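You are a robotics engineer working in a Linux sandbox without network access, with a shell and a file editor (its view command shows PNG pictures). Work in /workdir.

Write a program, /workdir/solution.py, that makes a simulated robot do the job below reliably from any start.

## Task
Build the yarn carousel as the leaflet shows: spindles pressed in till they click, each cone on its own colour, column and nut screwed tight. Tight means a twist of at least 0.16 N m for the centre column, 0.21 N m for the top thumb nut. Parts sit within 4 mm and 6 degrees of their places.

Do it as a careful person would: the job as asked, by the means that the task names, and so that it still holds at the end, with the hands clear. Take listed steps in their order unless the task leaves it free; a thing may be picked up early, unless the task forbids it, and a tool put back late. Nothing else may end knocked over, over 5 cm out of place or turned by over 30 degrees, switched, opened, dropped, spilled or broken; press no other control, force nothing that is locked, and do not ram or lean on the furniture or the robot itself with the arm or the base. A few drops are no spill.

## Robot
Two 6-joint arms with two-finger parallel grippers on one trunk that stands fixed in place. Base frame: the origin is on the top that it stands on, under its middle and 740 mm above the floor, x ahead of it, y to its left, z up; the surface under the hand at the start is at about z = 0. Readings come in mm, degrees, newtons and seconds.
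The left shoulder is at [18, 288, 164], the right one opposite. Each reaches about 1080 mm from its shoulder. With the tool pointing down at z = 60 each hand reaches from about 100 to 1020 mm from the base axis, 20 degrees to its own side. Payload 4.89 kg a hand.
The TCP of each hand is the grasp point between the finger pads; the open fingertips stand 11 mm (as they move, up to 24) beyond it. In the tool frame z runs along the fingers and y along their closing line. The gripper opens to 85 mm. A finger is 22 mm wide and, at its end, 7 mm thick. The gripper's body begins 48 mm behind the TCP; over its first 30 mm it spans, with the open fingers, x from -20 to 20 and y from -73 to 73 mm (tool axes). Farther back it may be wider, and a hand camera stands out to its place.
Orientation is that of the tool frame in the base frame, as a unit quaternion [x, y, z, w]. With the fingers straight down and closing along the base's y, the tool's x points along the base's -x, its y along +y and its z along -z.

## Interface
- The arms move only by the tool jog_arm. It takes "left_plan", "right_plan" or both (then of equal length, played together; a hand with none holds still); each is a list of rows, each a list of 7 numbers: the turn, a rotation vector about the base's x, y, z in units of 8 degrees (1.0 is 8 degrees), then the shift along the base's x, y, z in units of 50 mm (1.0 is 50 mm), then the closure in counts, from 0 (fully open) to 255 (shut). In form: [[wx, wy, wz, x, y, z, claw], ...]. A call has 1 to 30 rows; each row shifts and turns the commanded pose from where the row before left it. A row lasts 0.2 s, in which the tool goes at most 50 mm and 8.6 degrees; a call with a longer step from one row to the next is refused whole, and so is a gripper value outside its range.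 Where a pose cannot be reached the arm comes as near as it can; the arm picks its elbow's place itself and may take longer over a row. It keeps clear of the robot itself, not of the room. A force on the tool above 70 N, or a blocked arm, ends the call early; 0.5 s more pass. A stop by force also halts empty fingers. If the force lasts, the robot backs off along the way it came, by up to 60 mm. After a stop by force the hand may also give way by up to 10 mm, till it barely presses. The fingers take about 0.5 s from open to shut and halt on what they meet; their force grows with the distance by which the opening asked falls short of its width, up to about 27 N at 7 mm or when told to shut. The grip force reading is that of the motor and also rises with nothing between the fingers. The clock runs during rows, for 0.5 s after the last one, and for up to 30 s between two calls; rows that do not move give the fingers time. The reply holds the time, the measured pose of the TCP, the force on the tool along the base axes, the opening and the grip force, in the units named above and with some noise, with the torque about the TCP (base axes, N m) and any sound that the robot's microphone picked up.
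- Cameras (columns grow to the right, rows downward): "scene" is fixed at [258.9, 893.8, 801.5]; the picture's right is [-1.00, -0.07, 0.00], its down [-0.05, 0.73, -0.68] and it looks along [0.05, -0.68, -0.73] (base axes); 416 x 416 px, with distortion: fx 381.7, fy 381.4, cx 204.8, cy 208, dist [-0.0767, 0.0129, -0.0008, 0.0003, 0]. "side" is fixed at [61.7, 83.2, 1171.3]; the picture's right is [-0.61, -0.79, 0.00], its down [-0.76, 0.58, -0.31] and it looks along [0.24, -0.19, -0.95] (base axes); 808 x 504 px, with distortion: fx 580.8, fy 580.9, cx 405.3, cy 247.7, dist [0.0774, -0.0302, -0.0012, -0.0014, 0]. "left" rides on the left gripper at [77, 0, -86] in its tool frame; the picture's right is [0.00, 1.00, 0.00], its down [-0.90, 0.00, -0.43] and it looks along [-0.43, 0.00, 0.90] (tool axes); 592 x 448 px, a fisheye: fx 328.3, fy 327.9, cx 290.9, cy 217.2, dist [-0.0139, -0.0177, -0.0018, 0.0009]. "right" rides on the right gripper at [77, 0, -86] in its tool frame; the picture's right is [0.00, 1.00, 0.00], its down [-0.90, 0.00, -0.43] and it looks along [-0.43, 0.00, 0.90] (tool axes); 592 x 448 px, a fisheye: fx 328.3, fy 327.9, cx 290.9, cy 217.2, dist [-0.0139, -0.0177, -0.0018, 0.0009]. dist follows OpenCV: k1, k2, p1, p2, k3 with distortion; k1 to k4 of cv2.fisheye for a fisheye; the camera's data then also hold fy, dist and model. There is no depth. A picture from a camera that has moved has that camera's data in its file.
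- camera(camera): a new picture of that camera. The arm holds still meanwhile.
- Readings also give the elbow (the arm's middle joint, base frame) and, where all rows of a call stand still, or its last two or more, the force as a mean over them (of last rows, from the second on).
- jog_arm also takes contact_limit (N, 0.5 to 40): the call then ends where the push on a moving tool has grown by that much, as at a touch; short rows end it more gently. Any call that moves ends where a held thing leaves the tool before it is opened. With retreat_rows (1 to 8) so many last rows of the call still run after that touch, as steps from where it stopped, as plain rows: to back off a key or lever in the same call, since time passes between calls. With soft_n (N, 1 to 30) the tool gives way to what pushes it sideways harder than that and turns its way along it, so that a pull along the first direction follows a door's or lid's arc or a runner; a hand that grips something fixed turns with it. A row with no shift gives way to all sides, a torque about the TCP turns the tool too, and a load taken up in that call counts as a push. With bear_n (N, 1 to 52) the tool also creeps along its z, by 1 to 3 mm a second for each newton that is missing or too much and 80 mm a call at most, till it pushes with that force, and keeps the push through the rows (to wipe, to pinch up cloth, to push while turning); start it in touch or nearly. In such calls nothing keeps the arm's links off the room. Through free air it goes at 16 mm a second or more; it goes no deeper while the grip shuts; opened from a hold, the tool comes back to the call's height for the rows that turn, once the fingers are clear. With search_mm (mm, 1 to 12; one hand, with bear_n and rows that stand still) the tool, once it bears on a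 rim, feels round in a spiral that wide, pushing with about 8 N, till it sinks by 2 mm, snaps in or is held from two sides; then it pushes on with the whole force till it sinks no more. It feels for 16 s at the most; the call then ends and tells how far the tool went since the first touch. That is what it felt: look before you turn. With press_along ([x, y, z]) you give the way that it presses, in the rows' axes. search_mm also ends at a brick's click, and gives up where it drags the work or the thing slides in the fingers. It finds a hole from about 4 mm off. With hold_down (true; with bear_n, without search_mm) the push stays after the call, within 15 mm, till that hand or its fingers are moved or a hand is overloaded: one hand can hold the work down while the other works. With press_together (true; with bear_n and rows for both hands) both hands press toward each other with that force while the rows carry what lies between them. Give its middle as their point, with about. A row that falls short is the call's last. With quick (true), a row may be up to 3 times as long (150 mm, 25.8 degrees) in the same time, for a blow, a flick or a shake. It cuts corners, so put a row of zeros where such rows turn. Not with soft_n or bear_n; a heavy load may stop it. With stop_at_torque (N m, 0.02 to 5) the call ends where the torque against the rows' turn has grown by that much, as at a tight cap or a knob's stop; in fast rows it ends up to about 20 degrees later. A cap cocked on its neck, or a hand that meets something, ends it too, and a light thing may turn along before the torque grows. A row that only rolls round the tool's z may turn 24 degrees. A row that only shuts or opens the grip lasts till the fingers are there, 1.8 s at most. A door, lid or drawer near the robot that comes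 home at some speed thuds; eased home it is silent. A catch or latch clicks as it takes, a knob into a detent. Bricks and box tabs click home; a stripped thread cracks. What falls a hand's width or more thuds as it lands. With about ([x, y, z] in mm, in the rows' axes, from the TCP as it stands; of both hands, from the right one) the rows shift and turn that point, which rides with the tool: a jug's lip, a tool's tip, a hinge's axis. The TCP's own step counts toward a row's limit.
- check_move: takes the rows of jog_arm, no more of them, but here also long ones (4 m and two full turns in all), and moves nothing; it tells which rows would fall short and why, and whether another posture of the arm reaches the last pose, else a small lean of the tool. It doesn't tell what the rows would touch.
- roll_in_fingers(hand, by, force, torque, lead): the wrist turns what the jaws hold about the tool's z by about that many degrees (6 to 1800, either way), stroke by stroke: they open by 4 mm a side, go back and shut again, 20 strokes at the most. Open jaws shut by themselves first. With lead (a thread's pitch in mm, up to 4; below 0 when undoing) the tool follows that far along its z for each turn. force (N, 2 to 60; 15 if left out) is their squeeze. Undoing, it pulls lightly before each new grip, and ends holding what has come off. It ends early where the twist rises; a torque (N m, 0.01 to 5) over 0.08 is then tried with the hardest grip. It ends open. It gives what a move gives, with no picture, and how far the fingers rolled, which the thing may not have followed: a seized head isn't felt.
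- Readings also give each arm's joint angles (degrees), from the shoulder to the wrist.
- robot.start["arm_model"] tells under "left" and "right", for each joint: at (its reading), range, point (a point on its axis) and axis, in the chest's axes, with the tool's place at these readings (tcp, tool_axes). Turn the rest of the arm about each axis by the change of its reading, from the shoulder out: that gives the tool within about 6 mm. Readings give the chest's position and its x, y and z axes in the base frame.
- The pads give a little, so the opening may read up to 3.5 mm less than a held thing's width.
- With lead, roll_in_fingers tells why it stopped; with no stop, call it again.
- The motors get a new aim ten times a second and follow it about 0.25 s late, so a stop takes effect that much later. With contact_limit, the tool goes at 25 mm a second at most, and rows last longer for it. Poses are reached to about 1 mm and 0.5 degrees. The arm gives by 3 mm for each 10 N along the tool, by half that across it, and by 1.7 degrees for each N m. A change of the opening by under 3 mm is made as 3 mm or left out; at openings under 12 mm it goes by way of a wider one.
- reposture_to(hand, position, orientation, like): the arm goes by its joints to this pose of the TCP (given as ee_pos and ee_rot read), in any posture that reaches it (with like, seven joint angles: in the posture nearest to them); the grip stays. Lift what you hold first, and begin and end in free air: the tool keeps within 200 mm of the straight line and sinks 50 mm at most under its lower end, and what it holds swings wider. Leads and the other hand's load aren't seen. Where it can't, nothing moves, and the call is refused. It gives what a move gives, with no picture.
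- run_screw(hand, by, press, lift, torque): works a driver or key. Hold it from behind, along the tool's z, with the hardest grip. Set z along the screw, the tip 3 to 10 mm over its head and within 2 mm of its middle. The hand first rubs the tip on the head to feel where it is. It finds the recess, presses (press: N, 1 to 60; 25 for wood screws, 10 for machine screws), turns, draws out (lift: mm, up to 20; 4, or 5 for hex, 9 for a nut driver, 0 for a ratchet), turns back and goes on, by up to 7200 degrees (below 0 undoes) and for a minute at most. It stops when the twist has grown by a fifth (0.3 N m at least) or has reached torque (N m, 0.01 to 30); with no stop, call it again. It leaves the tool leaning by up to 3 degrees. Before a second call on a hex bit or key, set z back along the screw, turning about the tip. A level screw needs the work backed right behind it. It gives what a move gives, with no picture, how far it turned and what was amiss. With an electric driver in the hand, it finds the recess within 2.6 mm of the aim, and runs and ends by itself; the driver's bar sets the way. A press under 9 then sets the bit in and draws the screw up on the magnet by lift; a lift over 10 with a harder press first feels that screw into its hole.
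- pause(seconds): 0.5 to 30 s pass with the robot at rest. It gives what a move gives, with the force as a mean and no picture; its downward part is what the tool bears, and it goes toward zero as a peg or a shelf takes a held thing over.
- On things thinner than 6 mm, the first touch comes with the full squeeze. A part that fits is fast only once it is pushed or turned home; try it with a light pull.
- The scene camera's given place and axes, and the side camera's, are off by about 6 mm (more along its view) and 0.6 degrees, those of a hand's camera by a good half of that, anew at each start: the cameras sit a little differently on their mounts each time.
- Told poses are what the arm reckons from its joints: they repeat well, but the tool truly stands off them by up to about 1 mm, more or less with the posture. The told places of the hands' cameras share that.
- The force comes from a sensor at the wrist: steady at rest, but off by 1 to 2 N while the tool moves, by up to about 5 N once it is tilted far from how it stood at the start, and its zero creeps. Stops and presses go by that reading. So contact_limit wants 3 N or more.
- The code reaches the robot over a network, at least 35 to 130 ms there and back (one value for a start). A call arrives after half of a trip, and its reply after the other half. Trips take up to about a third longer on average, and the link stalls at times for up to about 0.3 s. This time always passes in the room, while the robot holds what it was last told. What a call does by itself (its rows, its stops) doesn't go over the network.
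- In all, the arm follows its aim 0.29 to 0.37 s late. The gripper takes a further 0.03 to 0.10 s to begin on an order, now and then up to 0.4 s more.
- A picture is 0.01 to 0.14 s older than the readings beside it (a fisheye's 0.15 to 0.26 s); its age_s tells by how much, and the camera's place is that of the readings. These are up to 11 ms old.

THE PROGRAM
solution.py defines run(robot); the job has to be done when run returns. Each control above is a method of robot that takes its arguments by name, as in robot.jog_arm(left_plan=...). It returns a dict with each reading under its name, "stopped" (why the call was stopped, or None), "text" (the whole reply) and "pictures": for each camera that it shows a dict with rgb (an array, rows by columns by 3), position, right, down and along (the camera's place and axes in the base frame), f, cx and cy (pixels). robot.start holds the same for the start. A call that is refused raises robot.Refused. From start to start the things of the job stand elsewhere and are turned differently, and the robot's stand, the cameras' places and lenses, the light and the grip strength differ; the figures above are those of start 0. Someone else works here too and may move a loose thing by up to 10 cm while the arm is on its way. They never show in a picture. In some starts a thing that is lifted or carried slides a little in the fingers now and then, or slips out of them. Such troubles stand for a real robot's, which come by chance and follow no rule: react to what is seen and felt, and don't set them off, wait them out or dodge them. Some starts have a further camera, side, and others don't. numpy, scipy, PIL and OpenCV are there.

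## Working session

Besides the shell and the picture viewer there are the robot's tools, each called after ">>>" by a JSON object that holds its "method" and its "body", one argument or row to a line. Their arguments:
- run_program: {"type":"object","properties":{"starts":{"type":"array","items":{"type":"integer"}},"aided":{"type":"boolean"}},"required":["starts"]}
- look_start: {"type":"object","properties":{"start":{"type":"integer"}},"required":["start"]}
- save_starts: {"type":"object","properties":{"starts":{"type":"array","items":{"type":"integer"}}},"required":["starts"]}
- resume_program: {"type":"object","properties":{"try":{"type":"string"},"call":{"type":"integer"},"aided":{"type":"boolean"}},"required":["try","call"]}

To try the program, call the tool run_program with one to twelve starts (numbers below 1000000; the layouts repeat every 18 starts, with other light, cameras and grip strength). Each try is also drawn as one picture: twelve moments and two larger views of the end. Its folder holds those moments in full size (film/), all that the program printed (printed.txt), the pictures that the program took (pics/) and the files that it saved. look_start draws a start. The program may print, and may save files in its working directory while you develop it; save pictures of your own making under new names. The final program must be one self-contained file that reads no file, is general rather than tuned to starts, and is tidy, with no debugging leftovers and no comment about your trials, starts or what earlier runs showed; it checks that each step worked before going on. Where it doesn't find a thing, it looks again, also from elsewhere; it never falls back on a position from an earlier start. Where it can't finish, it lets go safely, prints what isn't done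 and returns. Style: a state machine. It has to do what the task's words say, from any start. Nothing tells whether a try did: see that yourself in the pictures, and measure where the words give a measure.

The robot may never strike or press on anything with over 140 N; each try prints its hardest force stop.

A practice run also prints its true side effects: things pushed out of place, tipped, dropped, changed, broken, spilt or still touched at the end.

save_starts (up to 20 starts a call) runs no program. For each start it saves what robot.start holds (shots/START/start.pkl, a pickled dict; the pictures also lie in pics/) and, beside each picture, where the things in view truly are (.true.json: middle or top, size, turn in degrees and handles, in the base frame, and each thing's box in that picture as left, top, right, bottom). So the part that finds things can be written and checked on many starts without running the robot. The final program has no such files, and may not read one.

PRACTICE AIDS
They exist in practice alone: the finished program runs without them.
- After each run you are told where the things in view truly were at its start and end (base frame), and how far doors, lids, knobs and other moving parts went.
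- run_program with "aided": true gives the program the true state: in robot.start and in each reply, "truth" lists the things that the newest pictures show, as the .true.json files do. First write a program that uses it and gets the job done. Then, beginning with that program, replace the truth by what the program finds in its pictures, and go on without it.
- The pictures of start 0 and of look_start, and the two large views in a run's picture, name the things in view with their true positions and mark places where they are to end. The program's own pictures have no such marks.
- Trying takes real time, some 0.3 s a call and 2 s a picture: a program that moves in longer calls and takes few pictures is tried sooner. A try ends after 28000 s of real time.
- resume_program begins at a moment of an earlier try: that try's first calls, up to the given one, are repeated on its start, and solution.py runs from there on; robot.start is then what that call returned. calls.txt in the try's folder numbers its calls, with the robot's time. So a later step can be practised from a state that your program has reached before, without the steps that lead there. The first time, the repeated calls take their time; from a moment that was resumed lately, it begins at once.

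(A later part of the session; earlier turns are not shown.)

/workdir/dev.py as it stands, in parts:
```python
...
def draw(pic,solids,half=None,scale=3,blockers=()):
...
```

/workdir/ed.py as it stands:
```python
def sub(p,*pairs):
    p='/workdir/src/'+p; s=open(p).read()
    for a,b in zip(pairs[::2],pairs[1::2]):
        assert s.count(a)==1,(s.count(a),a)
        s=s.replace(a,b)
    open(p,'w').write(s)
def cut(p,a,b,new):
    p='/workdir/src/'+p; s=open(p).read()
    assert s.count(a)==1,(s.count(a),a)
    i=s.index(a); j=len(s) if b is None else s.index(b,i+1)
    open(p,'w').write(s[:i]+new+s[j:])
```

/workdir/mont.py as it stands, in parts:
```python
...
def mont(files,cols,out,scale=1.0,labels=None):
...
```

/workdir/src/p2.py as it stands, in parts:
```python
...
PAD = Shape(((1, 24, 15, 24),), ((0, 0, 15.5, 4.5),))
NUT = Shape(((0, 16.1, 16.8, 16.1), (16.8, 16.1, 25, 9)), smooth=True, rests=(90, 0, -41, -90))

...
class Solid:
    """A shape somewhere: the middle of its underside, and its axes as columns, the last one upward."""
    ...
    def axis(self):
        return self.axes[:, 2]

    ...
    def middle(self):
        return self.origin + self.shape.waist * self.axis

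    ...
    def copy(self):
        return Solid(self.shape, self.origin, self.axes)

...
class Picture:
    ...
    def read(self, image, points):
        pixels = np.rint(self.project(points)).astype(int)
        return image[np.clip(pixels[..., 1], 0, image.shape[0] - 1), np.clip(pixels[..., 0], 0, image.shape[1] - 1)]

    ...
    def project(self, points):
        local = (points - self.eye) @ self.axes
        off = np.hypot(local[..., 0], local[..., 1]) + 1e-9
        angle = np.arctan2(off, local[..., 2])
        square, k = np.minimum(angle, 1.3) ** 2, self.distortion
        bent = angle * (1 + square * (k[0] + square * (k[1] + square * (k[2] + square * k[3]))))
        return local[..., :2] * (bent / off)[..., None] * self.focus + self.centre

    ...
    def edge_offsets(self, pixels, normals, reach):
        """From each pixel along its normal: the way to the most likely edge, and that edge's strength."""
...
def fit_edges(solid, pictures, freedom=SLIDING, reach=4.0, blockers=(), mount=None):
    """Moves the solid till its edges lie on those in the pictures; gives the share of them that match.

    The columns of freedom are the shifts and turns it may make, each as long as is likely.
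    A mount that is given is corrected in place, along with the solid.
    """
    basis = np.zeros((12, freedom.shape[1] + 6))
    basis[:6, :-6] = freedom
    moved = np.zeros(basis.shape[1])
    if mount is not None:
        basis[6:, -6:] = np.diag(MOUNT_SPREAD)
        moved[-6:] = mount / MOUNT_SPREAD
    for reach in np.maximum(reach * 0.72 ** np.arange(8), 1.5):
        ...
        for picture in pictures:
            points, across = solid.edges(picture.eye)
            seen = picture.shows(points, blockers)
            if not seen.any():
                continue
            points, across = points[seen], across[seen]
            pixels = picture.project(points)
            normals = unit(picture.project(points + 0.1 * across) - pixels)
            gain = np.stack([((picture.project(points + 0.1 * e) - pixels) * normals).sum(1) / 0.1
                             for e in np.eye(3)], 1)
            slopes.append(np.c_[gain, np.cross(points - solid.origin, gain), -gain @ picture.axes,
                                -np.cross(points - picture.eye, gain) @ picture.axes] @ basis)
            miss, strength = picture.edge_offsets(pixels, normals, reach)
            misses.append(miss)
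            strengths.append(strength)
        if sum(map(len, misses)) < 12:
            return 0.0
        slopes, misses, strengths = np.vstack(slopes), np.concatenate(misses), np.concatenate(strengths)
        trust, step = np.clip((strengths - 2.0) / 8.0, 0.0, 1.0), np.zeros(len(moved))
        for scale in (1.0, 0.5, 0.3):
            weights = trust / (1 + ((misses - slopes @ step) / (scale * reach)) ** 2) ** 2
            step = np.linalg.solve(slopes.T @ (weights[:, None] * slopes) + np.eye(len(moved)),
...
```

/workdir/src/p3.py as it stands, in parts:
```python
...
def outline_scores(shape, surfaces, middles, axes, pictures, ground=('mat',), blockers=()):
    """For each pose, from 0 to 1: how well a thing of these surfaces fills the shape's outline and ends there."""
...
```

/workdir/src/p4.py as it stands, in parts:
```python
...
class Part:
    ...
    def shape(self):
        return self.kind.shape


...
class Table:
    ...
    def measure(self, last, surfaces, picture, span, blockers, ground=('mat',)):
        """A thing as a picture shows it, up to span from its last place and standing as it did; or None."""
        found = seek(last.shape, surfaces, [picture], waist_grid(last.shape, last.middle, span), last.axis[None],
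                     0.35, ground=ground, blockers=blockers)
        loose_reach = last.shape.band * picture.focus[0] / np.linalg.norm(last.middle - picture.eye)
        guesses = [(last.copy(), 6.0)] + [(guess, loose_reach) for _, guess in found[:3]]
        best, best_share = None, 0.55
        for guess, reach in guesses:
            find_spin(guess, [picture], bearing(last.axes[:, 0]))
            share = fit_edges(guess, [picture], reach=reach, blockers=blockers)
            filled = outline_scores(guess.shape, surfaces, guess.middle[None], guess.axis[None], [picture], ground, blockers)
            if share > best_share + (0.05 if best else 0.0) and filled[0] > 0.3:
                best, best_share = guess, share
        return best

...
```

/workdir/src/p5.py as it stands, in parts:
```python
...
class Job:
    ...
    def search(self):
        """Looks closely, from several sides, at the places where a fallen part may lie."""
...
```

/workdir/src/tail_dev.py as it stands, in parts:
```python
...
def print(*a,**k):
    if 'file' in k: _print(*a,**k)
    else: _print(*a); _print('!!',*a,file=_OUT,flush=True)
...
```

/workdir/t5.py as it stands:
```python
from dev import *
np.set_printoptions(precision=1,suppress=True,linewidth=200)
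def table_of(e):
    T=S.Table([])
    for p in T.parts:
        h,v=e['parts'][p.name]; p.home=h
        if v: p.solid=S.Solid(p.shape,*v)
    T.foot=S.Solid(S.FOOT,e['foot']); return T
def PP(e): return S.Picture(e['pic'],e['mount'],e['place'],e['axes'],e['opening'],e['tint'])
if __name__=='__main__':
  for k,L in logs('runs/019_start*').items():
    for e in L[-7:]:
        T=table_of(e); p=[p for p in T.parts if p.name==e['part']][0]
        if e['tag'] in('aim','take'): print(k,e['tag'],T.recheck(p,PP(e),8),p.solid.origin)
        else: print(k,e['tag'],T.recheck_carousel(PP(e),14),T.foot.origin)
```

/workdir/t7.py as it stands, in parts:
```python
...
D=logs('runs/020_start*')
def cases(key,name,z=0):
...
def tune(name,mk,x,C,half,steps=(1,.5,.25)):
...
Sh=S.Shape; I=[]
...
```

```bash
                arm.asked_opening = approach_opening(part)
                tight = shifted(self.grip, 6.0 * unit(arm.base * [1, 1, 0] - self.grip[:3]))
                legs = arm.route_to(look_pose(part, self.grip), self.load_balls(arm), self.obstacles(arm), (self.grip, tight))
                if legs is None:
                    refusals.append((arm, pitch))
                elif arm.follow(legs, rest=3):
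                    return self.aim if part.solid.upright else self.take
                else:
                    raise Setback('the arm was stopped on its way')
        part.solid = None
        raise Setback('no grip can be reached')

    def look_at_foot(self):
        """The turntable will hide the foot from the hand that carries it, so that hand looks first."""
        arm = self.arm
        for height in (130.0, 130.0, 190.0):
            last = self.table.foot.origin
            if (self.go(arm, pose_at(last + height * UP, arm.heading_to(last)))
                    and self.table.recheck_carousel(arm.look(), 130.0) and apart(last, self.table.foot.origin) < 10.0):
                return
        raise Setback('the foot is not seen')

    def aim(self):
        """Looks at the part from just above; it may have been moved meanwhile."""
        part, last = self.part, self.part.solid.origin
        picture = self.arm.look()
        if not any(self.table.recheck(part, picture, span) for span in ((12.0,) if part.shape is SPINDLE else (12.0, 120.0))):
            part.solid = None
            raise Setback('it is not where it was')
        if apart(last, part.solid.origin) > 8.0:
            return self.approach
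        self.grip = grip_pose(part, *self.grip[3:])
        return self.take

    def take(self):
        arm, part = self.arm, self.part
        self.move(look_pose(part, self.grip))
        self.move(self.grip, step=5.0, rest=3, contact_limit=8.0)
        for _ in range(3 if part.solid.upright else 0):
            if not self.table.recheck(part, arm.look(), 8.0):
                raise Setback('it is not between the fingers')
            miss = grip_pose(part, *self.grip[3:])[:3] - arm.place
            if np.linalg.norm(miss) < 1.6:
                break
            self.move(shifted(arm.pose, miss), step=3.0, rest=3, contact_limit=8.0)
        held = in_tool(part.solid, arm.place, arm.axes)
        held = Solid(held.shape, held.origin * [1, 0, 1],
                     Rotation.align_vectors([held.axis * [1, 0, 1]], [held.axis])[0].as_matrix() @ held.axes)
        arm.set_opening(part.kind.width - 1.5 if part.shape is PAD else 0.0, rest=6)
        if abs(arm.opening - part.kind.width) > 0.15 * part.kind.width + 2.0:
            raise Setback(f'the fingers shut at {arm.opening:.0f} mm')
        self.held, part.solid, arm.sounds = held, None, ''
        self.move(shifted(arm.pose, 30.0 * UP), step=12.0)
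        return self.carry

    # ----- putting it in its place -----

    def free_spots(self, radius):
        """Bare places on the mat, where a part can be set down and taken again from straight above."""
        arm = self.arm
        places = grid_points((100, 520), (-680, 680), 20.0)
        rim = places[:, None] + (radius + 15.0) * toward(np.arange(8) * 45.0)
        bare = np.any([picture.is_of(('mat',), rim) for picture in self.table.pictures], 0).all(1)
        column = np.c_[places, np.full(len(places), radius)][:, None]
        room = np.minimum(gap_to_posts(column, self.table.posts()), self.table.easel.gap(column) - 30.0)
        room = np.minimum(room, np.hypot(*(places - self.table.foot.origin)[:, :2].T) - 110.0 - radius)
        reach = np.hypot(*(places - arm.base)[:, :2].T)
        costs = np.hypot(*(places - arm.place)[:, :2].T) + 6.0 * np.maximum(55.0 - room, 0.0)
        return places[[i for i in np.argsort(costs) if bare[i] and room[i] > 12.0 and 290.0 < reach[i] < 700.0]]

    def bring(self, place, hover):
        """Carries the held part over a place, turned so that it can come down on it; tells whether it did."""
        arm, part = self.arm, self.part
        balls, obstacles = hand_balls(part.kind.width + 14.0), self.obstacles(arm)
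        spokes = bearing(self.table.turntable.solid.axes[:, 0] if part.shape is GUIDE else toward(0.0))
        yaws = np.arange(0.0, 360.0, 10.0) + spokes - wrap(bearing(self.held_solid().axes[:, 0]) - arm.pose[3])
        lows = np.array([putting_pose(self.held, place, yaw) for yaw in yaws])
        highs = lows + [0, 0, hover - place[2], 0, 0]
        gaps = np.minimum(arm.gaps(lows, balls, obstacles), arm.gaps(highs, balls, obstacles))
        rolls, roll_now = arm.posture(lows)[1], arm.posture(arm.pose[None])[1][0]
        costs = (3.0 * np.maximum(15.0 - gaps, 0.0) + 0.03 * np.abs(rolls - roll_now)
                 + (0.3 if part.kind.twist else 0.04) * np.abs(rolls)
                 + 50.0 * (part.shape is GUIDE) * (np.arange(len(yaws)) % 12 > 0)
                 + 15.0 * (self.setbacks > 0) * (np.abs(wrap(yaws - self.yaw)) < 35.0))
        for i in [i for i in np.argsort(costs) if gaps[i] >= 0.0][:8]:
            legs = arm.route_to(highs[i], self.load_balls(arm), obstacles, (lows[i],))
            if legs is not None:
                self.yaw = yaws[i]
                if not arm.follow(legs, step=32.0, rest=3):
                    raise Setback('the carry was cut short')
                return True
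        return False

    def carry(self):
        kind = self.part.kind
        pitch, stands = resting_pitch(self.held.axis)
        if not stands or abs(pitch) > 10.0 and kind.shape is not SPINDLE:
            return self.set_down
        if not self.bring(self.table.seat_of(self.part), max(kind.entry, self.table.foot.top * (kind.seat < 24)) + HOVER):
            return self.set_down
        return self.align

    def set_down(self):
        """Puts the held part on a bare place of the mat, to take it anew."""
        arm, part = self.arm, self.part
        if part.shape is SPINDLE and resting_pitch(self.held.axis)[1]:
            self.held = self.held.flipped()
        stands = resting_pitch(self.held.axis)[1]
        for spot in self.free_spots(part.shape.radius if stands else 0.6 * max(part.shape.height, 50.0))[:60:4]:
            if self.bring(spot, 22.0):
                self.recheck_held(arm.look())
                self.move(putting_pose(self.held, spot + 8.0 * UP, self.yaw), step=5.0, contact_limit=6.0)
                arm.lower(18.0, 1.2, 4.0)
                part.solid = Solid(part.shape, spot) if stands else self.held_solid()
                self.let_go()
                if not stands:
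                    part.solid, self.leads = None, [spot]
                return self.choose
        raise Setback('no bare place to set it down')

    def recheck_held(self, picture):
        """Measures how the part sits in the fingers, where it may have slid or tipped."""
        place, axes = picture.tcp, picture.tool_axes
        best, best_share = None, 0.45
        pads = place + axes[:, 2] * (fingertip(self.part.kind.width) - 0.5 * self.part.kind.bite)
        for slide in (0.0, 4.0, 8.0, 13.0):
            guess = in_room(self.held, place - slide * UP, axes)
            tip = np.r_[np.cross(axes[:, 1], guess.origin - pads), axes[:, 1]]
            freedom = np.array([np.r_[0.7 * axes[:, 0], 0, 0, 0], np.r_[0.4 * axes[:, 1], 0, 0, 0],
                                np.r_[2.0 * UP, 0, 0, 0], 0.03 * tip, np.r_[0, 0, 0, 0.1 * guess.axis]]).T
            share = fit_edges(guess, [picture], freedom, reach=5.0)
            if share > best_share + (0.06 if best else 0.0):
                best, best_share = guess, share
        if best is not None:
            self.held = in_tool(best, place, axes)

    def align(self):
        """Looks at the held part and at its place in one picture."""
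        arm, table = self.arm, self.table
        if not self.holding():
            raise Setback('it has left the fingers')
        picture, last = arm.look(), table.seat_of(self.part)
        self.recheck_held(picture)
        if self.part is not table.turntable:
            if not any(table.recheck_carousel(picture, span, [self.held_solid()]) for span in (10.0, 120.0)):
                raise Setback('the carousel is not seen')
        tipped = abs(putting_pose(self.held, last, self.yaw)[4] - arm.pose[4]) > 10.0
        return self.carry if tipped or apart(last, table.seat_of(self.part)) > 12.0 else self.insert

    def insert(self):
        """Lowers the part onto its peg or into its socket, and feels for the hole where it meets the rim."""
        arm, kind = self.arm, self.part.kind
        place = self.table.seat_of(self.part)
        arm.settle(putting_pose(self.held, [*place[:2], kind.entry + 4.0], self.yaw))
        engaged = kind.entry - (3.0 if kind.twist else 5.0)
        if self.holding():
            arm.lower(self.underside() - engaged + 2.0, 1.2, 5.0)
        if self.holding() and self.underside() > engaged:
            arm.line(arm.pose, rest=10, bear_n=6.0, search_mm=4.0 + min(self.setbacks, 3), press_along=[0, 0, -1])
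        if not self.holding():
            raise Setback('it has left the fingers')
        if self.underside() > engaged + 0.7:
            raise Setback('it did not go in')
        return self.screw if kind.twist else self.press if kind.shape is SPINDLE else self.slide_home

    def slide_home(self):
        arm, kind = self.arm, self.part.kind
        arm.lower(self.underside() - kind.seat - 5.0, 4.0, 9.0)
        for push in (5.0, 10.0):
            if self.holding() and self.underside() > kind.seat + 2.5:
                arm.lower(self.underside() - kind.seat + 3.0, 1.2, push)
        if self.holding() and self.underside() > kind.seat + 4.0:
            raise Setback('it stuck on the way down')
        return self.release

    def press(self):
        """Presses a spindle into its socket till it clicks."""
        arm, part = self.arm, self.part
        arm.lower(self.underside() - part.kind.seat + (9.0 if abs(arm.pose[4]) < 20.0 else 1.0), 1.0, 20.0)
        arm.adopt_pose()
        if arm.clicked:
            return self.release
        part.solid = Solid(SPINDLE, self.table.seat_of(part))
        self.let_go()
        return self.press_on_top

    def press_on_top(self):
        """A spindle that slid in the fingers before it clicked is pressed by their shut tips."""
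        arm, part = self.arm, self.part
        yaw = arm.heading_to(part.solid.origin)
        if not (self.go(arm, pose_at(part.solid.origin + (SPINDLE.height + 50.0) * UP, yaw))
                and self.table.recheck(part, arm.look(), 6.0)):
            part.solid, self.leads = None, [self.table.seat_of(part) * [1, 1, 0]]
            raise Setback('it does not stand in its socket')
        arm.set_opening(0.0, rest=5)
        arm.settle(pose_at(part.solid.origin + (SPINDLE.height + fingertip(0.0) + 6.0) * UP, yaw))
        arm.lower(22.0, 1.0, 33.0)
        arm.line(shifted(arm.pose, 30.0 * UP), step=10.0)
        arm.set_opening(approach_opening(part))
        if not arm.clicked:
            raise Setback('it did not click')
        part.solid, part.home = Solid(SPINDLE, self.table.seat_of(part)), True
        return self.verify

    def screw(self):
        """Rolls the part down its thread, till it bears the twist without turning."""
        arm, kind = self.arm, self.part.kind
        arm.lower(self.underside() - kind.seat, 1.0, 4.0)
        for _ in range(7):
            arm.reply = self.robot.roll_in_fingers(hand=arm.side, by=1440, force=20, torque=kind.twist, lead=1.25)
            arm.adopt_pose()
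            if 'torque asked' in str(arm.reply['stopped']) and arm.reply['fingers rolled'] < 10:
                return self.release
        arm.set_opening(0.0, rest=6)
        raise Setback('it does not come tight')

    def let_go(self):
        """Opens the fingers and takes the hand up and clear."""
        arm, self.held = self.arm, None
        arm.set_opening(max(arm.opening, min(self.part.kind.width + 14.0, FULL_OPENING)), rest=4)
        arm.adopt_pose()
        arm.line(shifted(arm.pose, max(self.part.solid.top + 45.0 - arm.place[2], 10.0) * UP), step=20.0, rest=3)

    def release(self):
        part = self.part
        part.solid = Solid(part.shape, self.table.seat_of(part), spun(bearing(self.held_solid().axes[:, 0])))
        part.home = True
        self.let_go()
        return self.verify

    def verify(self):
        """Checks in a picture that the part sits at its place; in doubt, from other sides too."""
        part, table = self.part, self.table
        place = part.solid.origin * [1, 1, 0]
        if table.is_seated(part, self.arm.look()) or sum(table.is_seated(part, view) for view in self.views_of(place)) > 1:
            return self.choose
        part.solid, part.home, self.leads = None, False, [place]
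        raise Setback('it is not seen at its place')

    # ----- when a step fails, and the end -----

    def recover(self):
        """Gets the hand clear, and picks the job up again from what it holds."""
        arm, part = self.arm, self.part
        arm.adopt_pose()
        if part is None:
            return self.rise if self.setbacks < 4 and not self.table.parts[0].home else self.report
        if self.holding():
            arm.line(shifted(arm.pose, max(part.kind.entry + 8.0 - self.underside(), 0.0) * UP), step=8.0, contact_limit=15.0)
        if self.holding() and self.setbacks > MOST_SETBACKS + 2:
            arm.lower(arm.place[2], 3.0, 5.0)
            part.solid = self.held_solid()
            self.let_go()
            return self.withdraw
        if self.holding():
            return self.set_down if self.setbacks > MOST_SETBACKS or self.setbacks % 4 == 0 else self.carry
        if self.held is not None:
            self.held, self.leads = None, [arm.place * [1, 1, 0]]
        arm.set_opening(max(arm.opening, approach_opening(part)))
        arm.line(backed_off(arm.pose, 50.0), step=15.0)
        if part.solid is not None and not part.solid.upright:
            part.solid, self.leads = None, [part.solid.middle * [1, 1, 0]]
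        return self.choose

    def withdraw(self):
        self.part = None
        for arm in (self.arm, self.other(self.arm)):
            self.park(arm)
        return self.report

    def report(self):
        missing = [part.name for part in self.table.parts if not part.home]
        print('Not done: ' + ', '.join(missing) if missing else 'The carousel is built.')
        return None


def run(robot):
    Job(robot).run()
E
python3 - <<'E'
from ed import *
sub('p5.py'," * (grips[:, 2] > -50)","")
sub('tail_dev.py',"round(righting_pitch(s.held.axis),1)","round(np.degrees(np.arctan2(-s.held.axis[0],-s.held.axis[2])),1)",
"            if s.state=='verify': _p('      verify',getattr(s,'report',None))\n","            if s.state=='search': _p('      found',None if s.part.solid is None else (s.part.solid.origin,s.part.solid.axis*100))\n",
"    _TR[0]=r.get('truth');","    if len(_LOG)%20==0: _pk.dump(_LOG,open('log.pkl','wb'))\n    _TR[0]=r.get('truth');")
E
./mk.sh; cat > t8.py <<'E'
from t5 import *
import time
D=logs('runs/020_start*')
for k,L in D.items():
    bad=[];n=0
    for e in L:
        if e['tag'] not in('aim','take','verify','align'): continue
        T=table_of(e); p=[p for p in T.parts if p.name==e['part']][0]; pic=PP(e); n+=1
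        if e['tag'] in('aim','take'): ok=T.recheck(p,pic,8)
        elif e['tag']=='verify': ok=T.is_seated(p,pic)
        else: ok=p is T.turntable or T.recheck_carousel(pic,10,[S.in_room(S.Solid(p.shape,*e['held']),e['place'],e['axes'])])
        if 'guide' in p.name and e['tag']=='take': print('spoke',S.bearing(p.solid.axes[:,0]),tr(e,'guide')[0]['yaw']%120)
        if not ok: bad.append((e['tag'],e['part']))
    print(k,n,bad)
E
time python3 t8.py; python3 t4.py 2>&1 | tail -14
```

```text
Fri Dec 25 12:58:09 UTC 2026
24 18 []
spoke 10.190615333733051 11.0
25 84 [('take', 'thumb nut')]
spoke 7.596575889754827 4.0
26 82 []
18 11.0 [522.  90.] 5.0 [ 436. -220.    5.] foot5 ring5 turn3 spin2 spin4 spin3 spin4 (442,-283) (447,-324) cone7 cone4 cone4 cone13 cone4 cone9 colu7 guid8 pad3 (52,-86)
18 10.7 [526.  93.] 4.2 [ 436. -220.    5.] foot2 ring2 turn0 spin1 spin1 spin1 spin1 (443,-281) (449,-322) cone2 cone2 cone0 cone1 cone2 cone3 colu3 guid2 pad1 (56,-90)
19 11.3 [542.  68.] -5.5 [ 436. -180.    5.] foot2 ring5 turn5 spin6 spin2 spin1 spin1 (435,-244) (435,-286) cone6 cone6 cone1 cone6 cone6 cone1 colu2 guid6 pad2 (131,-186)
19 11.2 [544.  69.] -6.2 [ 436. -180.    5.] foot2 ring1 turn1 spin1 spin1 spin1 spin1 (434,-243) (433,-284) cone1 cone1 cone1 cone2 cone1 cone2 colu1 guid2 pad1 (134,-189)
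20 10.6 [538.  22.] -5.5 [ 332. -340.    5.] foot2 ring6 turn6 spin3 spin4 spin4 spin5 (322,-396) (323,-438) cone4 cone2 cone1 cone2 cone5 cone2 colu3 guid4 pad5 (254,-483)
20 10.6 [538.  26.] -5.0 [ 332. -340.    5.] foot1 ring1 turn1 spin1 spin1 spin1 spin2 (324,-400) (321,-442) cone2 cone1 cone1 cone0 cone1 cone3 colu1 guid1 pad2 (256,-486)
21 11.2 [552.  57.] -0.5 [ 436. -204.    5.] foot0 ring1 turn1 spin1 spin1 spin1 spin1 (423,-263) (415,-305) cone1 cone1 cone0 cone0 cone1 cone1 colu1 guid3 pad1 (281,-417)
21 11.1 [552.   58.3] -0.7 [ 436. -204.    5.] foot0 ring1 turn0 spin1 spin1 spin1 spin1 (423,-263) (416,-305) cone1 cone1 cone1 cone0 cone1 cone1 colu1 guid0 pad1 (282,-416)
22 12.3 [450.  65.] 3.0 [ 396. -132.    5.] foot2 ring3 turn2 spin1 spin1 spin6 spin5 (395,-190) (394,-233) cone8 cone8 cone1 cone6 cone9 cone3 colu3 guid2 pad4 (27,-262)
22 12.7 [450.  70.] 3.2 [ 396. -132.    5.] foot1 ring1 turn1 spin1 spin1 spin1 spin1 (395,-196) (395,-238) cone1 cone1 cone0 cone0 cone1 cone2 colu1 guid2 pad0 (32,-267)
23 11.6 [512.  30.] -2.0 [ 412. -180.    5.] foot2 ring4 turn2 spin5 spin5 spin5 spin5 (400,-246) (394,-288) cone2 cone4 cone8 cone2 cone3 cone2 colu2 guid3 pad4 (309,-151)
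23 11.0 [514.8  29.2] -2.1 [ 412. -188.    5.] foot1 ring1 turn0 spin1 spin1 spin1 spin1 (403,-246) (397,-288) cone1 cone1 cone1 cone1 cone1 cone1 colu0 guid1 pad1 (311,-150)
real	0m19.219s
user	0m18.006s
sys	0m1.309s
```

```bash
cd /workdir && cat > t6.py <<'E'
from t7 import *
C=cases('nut','nut')
for k,L in D.items():
    for i,e in enumerate(L):
        if e['tag']=='aim' and 'nut' in e['part'] and abs(e['axes'][2,2])<.99: C.append(([PP(e),PP(L[i+1])],L[i+1]['parts'][e['part']][1][0],None))
I=tune('nut',lambda r,h,rt,t:Sh(((0,r,h,r),(h,r,t,rt)),smooth=True),[16.1,16.8,9,25],C,70)
for ps,o,_ in C:
    for p in ps:
        f=S.Solid(S.NUT,o.copy()); print(round(S.fit_edges(f,[p],reach=6.),2),f.origin,S.outline_scores(S.NUT,('wood',),f.middle[None],f.axis[None],[p],None)); I.append(cv2.resize(draw(p,[f],70,3),(400,400)))
mont(I[4:],3,'v/a.png')
E
python3 t6.py
```

```text
nut 3 [15.85 18.3   9.5  25.  ] 0.308
0.95 [ 497.68 -124.46    0.  ] [1.]
0.51 [ 497.78 -124.5     0.  ] [0.93]
0.82 [360.1  -61.57   0.  ] [1.]
0.64 [361.23 -62.27   0.  ] [1.]
0.78 [395.72  13.42   0.  ] [1.]
0.72 [395.73  12.77   0.  ] [1.]
```

View /workdir/v/a.png

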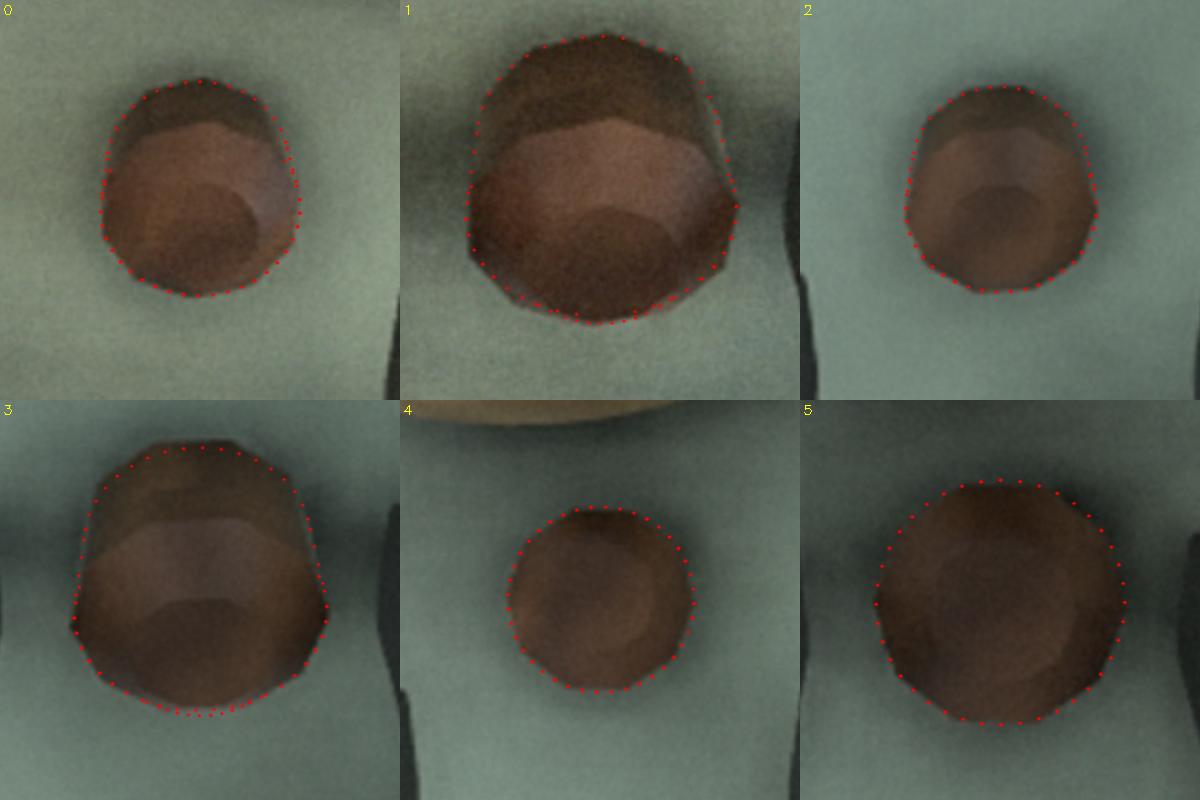

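```bash
cd /workdir && python3 - <<'E'
from ed import *
sub('p2.py',"((0, 16.1, 16.8, 16.1), (16.8, 16.1, 25, 9))","((0, 15.9, 18.2, 15.9), (18.2, 15.9, 25, 9.3))",
'''            gain = np.stack([((picture.project(points + 0.1 * e) - pixels) * normals).sum(1) / 0.1
                             for e in np.eye(3)], 1)
''','''            grain = max(1.0, 0.55 * picture.focus[0] / np.linalg.norm(solid.middle - picture.eye))
            gain = np.stack([((picture.project(points + 0.1 * e) - pixels) * normals).sum(1) / (0.1 * grain)
                             for e in np.eye(3)], 1)
''',
'''picture.edge_offsets(pixels, normals, reach)
            misses.append(miss)''','''picture.edge_offsets(pixels, normals, reach * grain)
            misses.append(miss / grain)''',
"    A mount that is given","    Misses count in pixels, or from close by in steps of half a millimetre.\n    A mount that is given")
sub('p4.py','''        loose_reach = last.shape.band * picture.focus[0] / np.linalg.norm(last.middle - picture.eye)
        guesses = [(last.copy(), 6.0)] + [(guess, loose_reach) for _, guess in found[:3]]
''','''        guesses = [(last.copy(), 5.0)] + [(guess, 1.6 * last.shape.band) for _, guess in found[:3]]
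''')
E
python3 t8.py; ./mk.sh
cat > st.py <<'E'
import sys,glob,re
for d in sorted(glob.glob('/workdir/runs/'+sys.argv[1]+'*')):
    T=open(d+'/trace.txt').read().split('\n'); st='';ev=[];ns=0;nt=0;cnt={}
    for l in T:
        m=re.match(r'(\d+) (\w+) (.*?) ?(left|right) \[(.*)\]',l)
        if m:
            st=m; cnt[m[2]]=cnt.get(m[2],0)+1
            if m[2] in('set_down','press_on_top','survey','search'): ev.append(f'{m[1]}:{m[2]}({m[3][:14]})')
        if 'first touch' in l: ev.append('s:'+st[3].split()[-1][:4]+re.search(r'touch: (\[.*?\])',l)[1].replace(' ',''))
        if 'left the tool' in l: ev.append('LEFT@%s %s %s'%(l.split()[0],st[2],re.search(r'\[.*?\]',l)[0]))
        if 'thud' in l or 'crack' in l or 'pop' in l: ev.append('HEARD@%s %s'%(l.split()[0],l[l.index('heard'):][:30]))
        if l.startswith('!!'): ev.append('\n   '+l[:90]+'@'+st[1])
        if 'found' in l: ev.append(re.sub(r'\s+|array',' ',l))
    print(d.split('/')[-1],'aims',cnt.get('aim'),' '.join(ev))
E
```

```text
24 18 []
spoke 10.986756536399096 11.0
25 84 []
spoke 6.8148608521653 4.0
26 82 []
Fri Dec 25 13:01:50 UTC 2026
```

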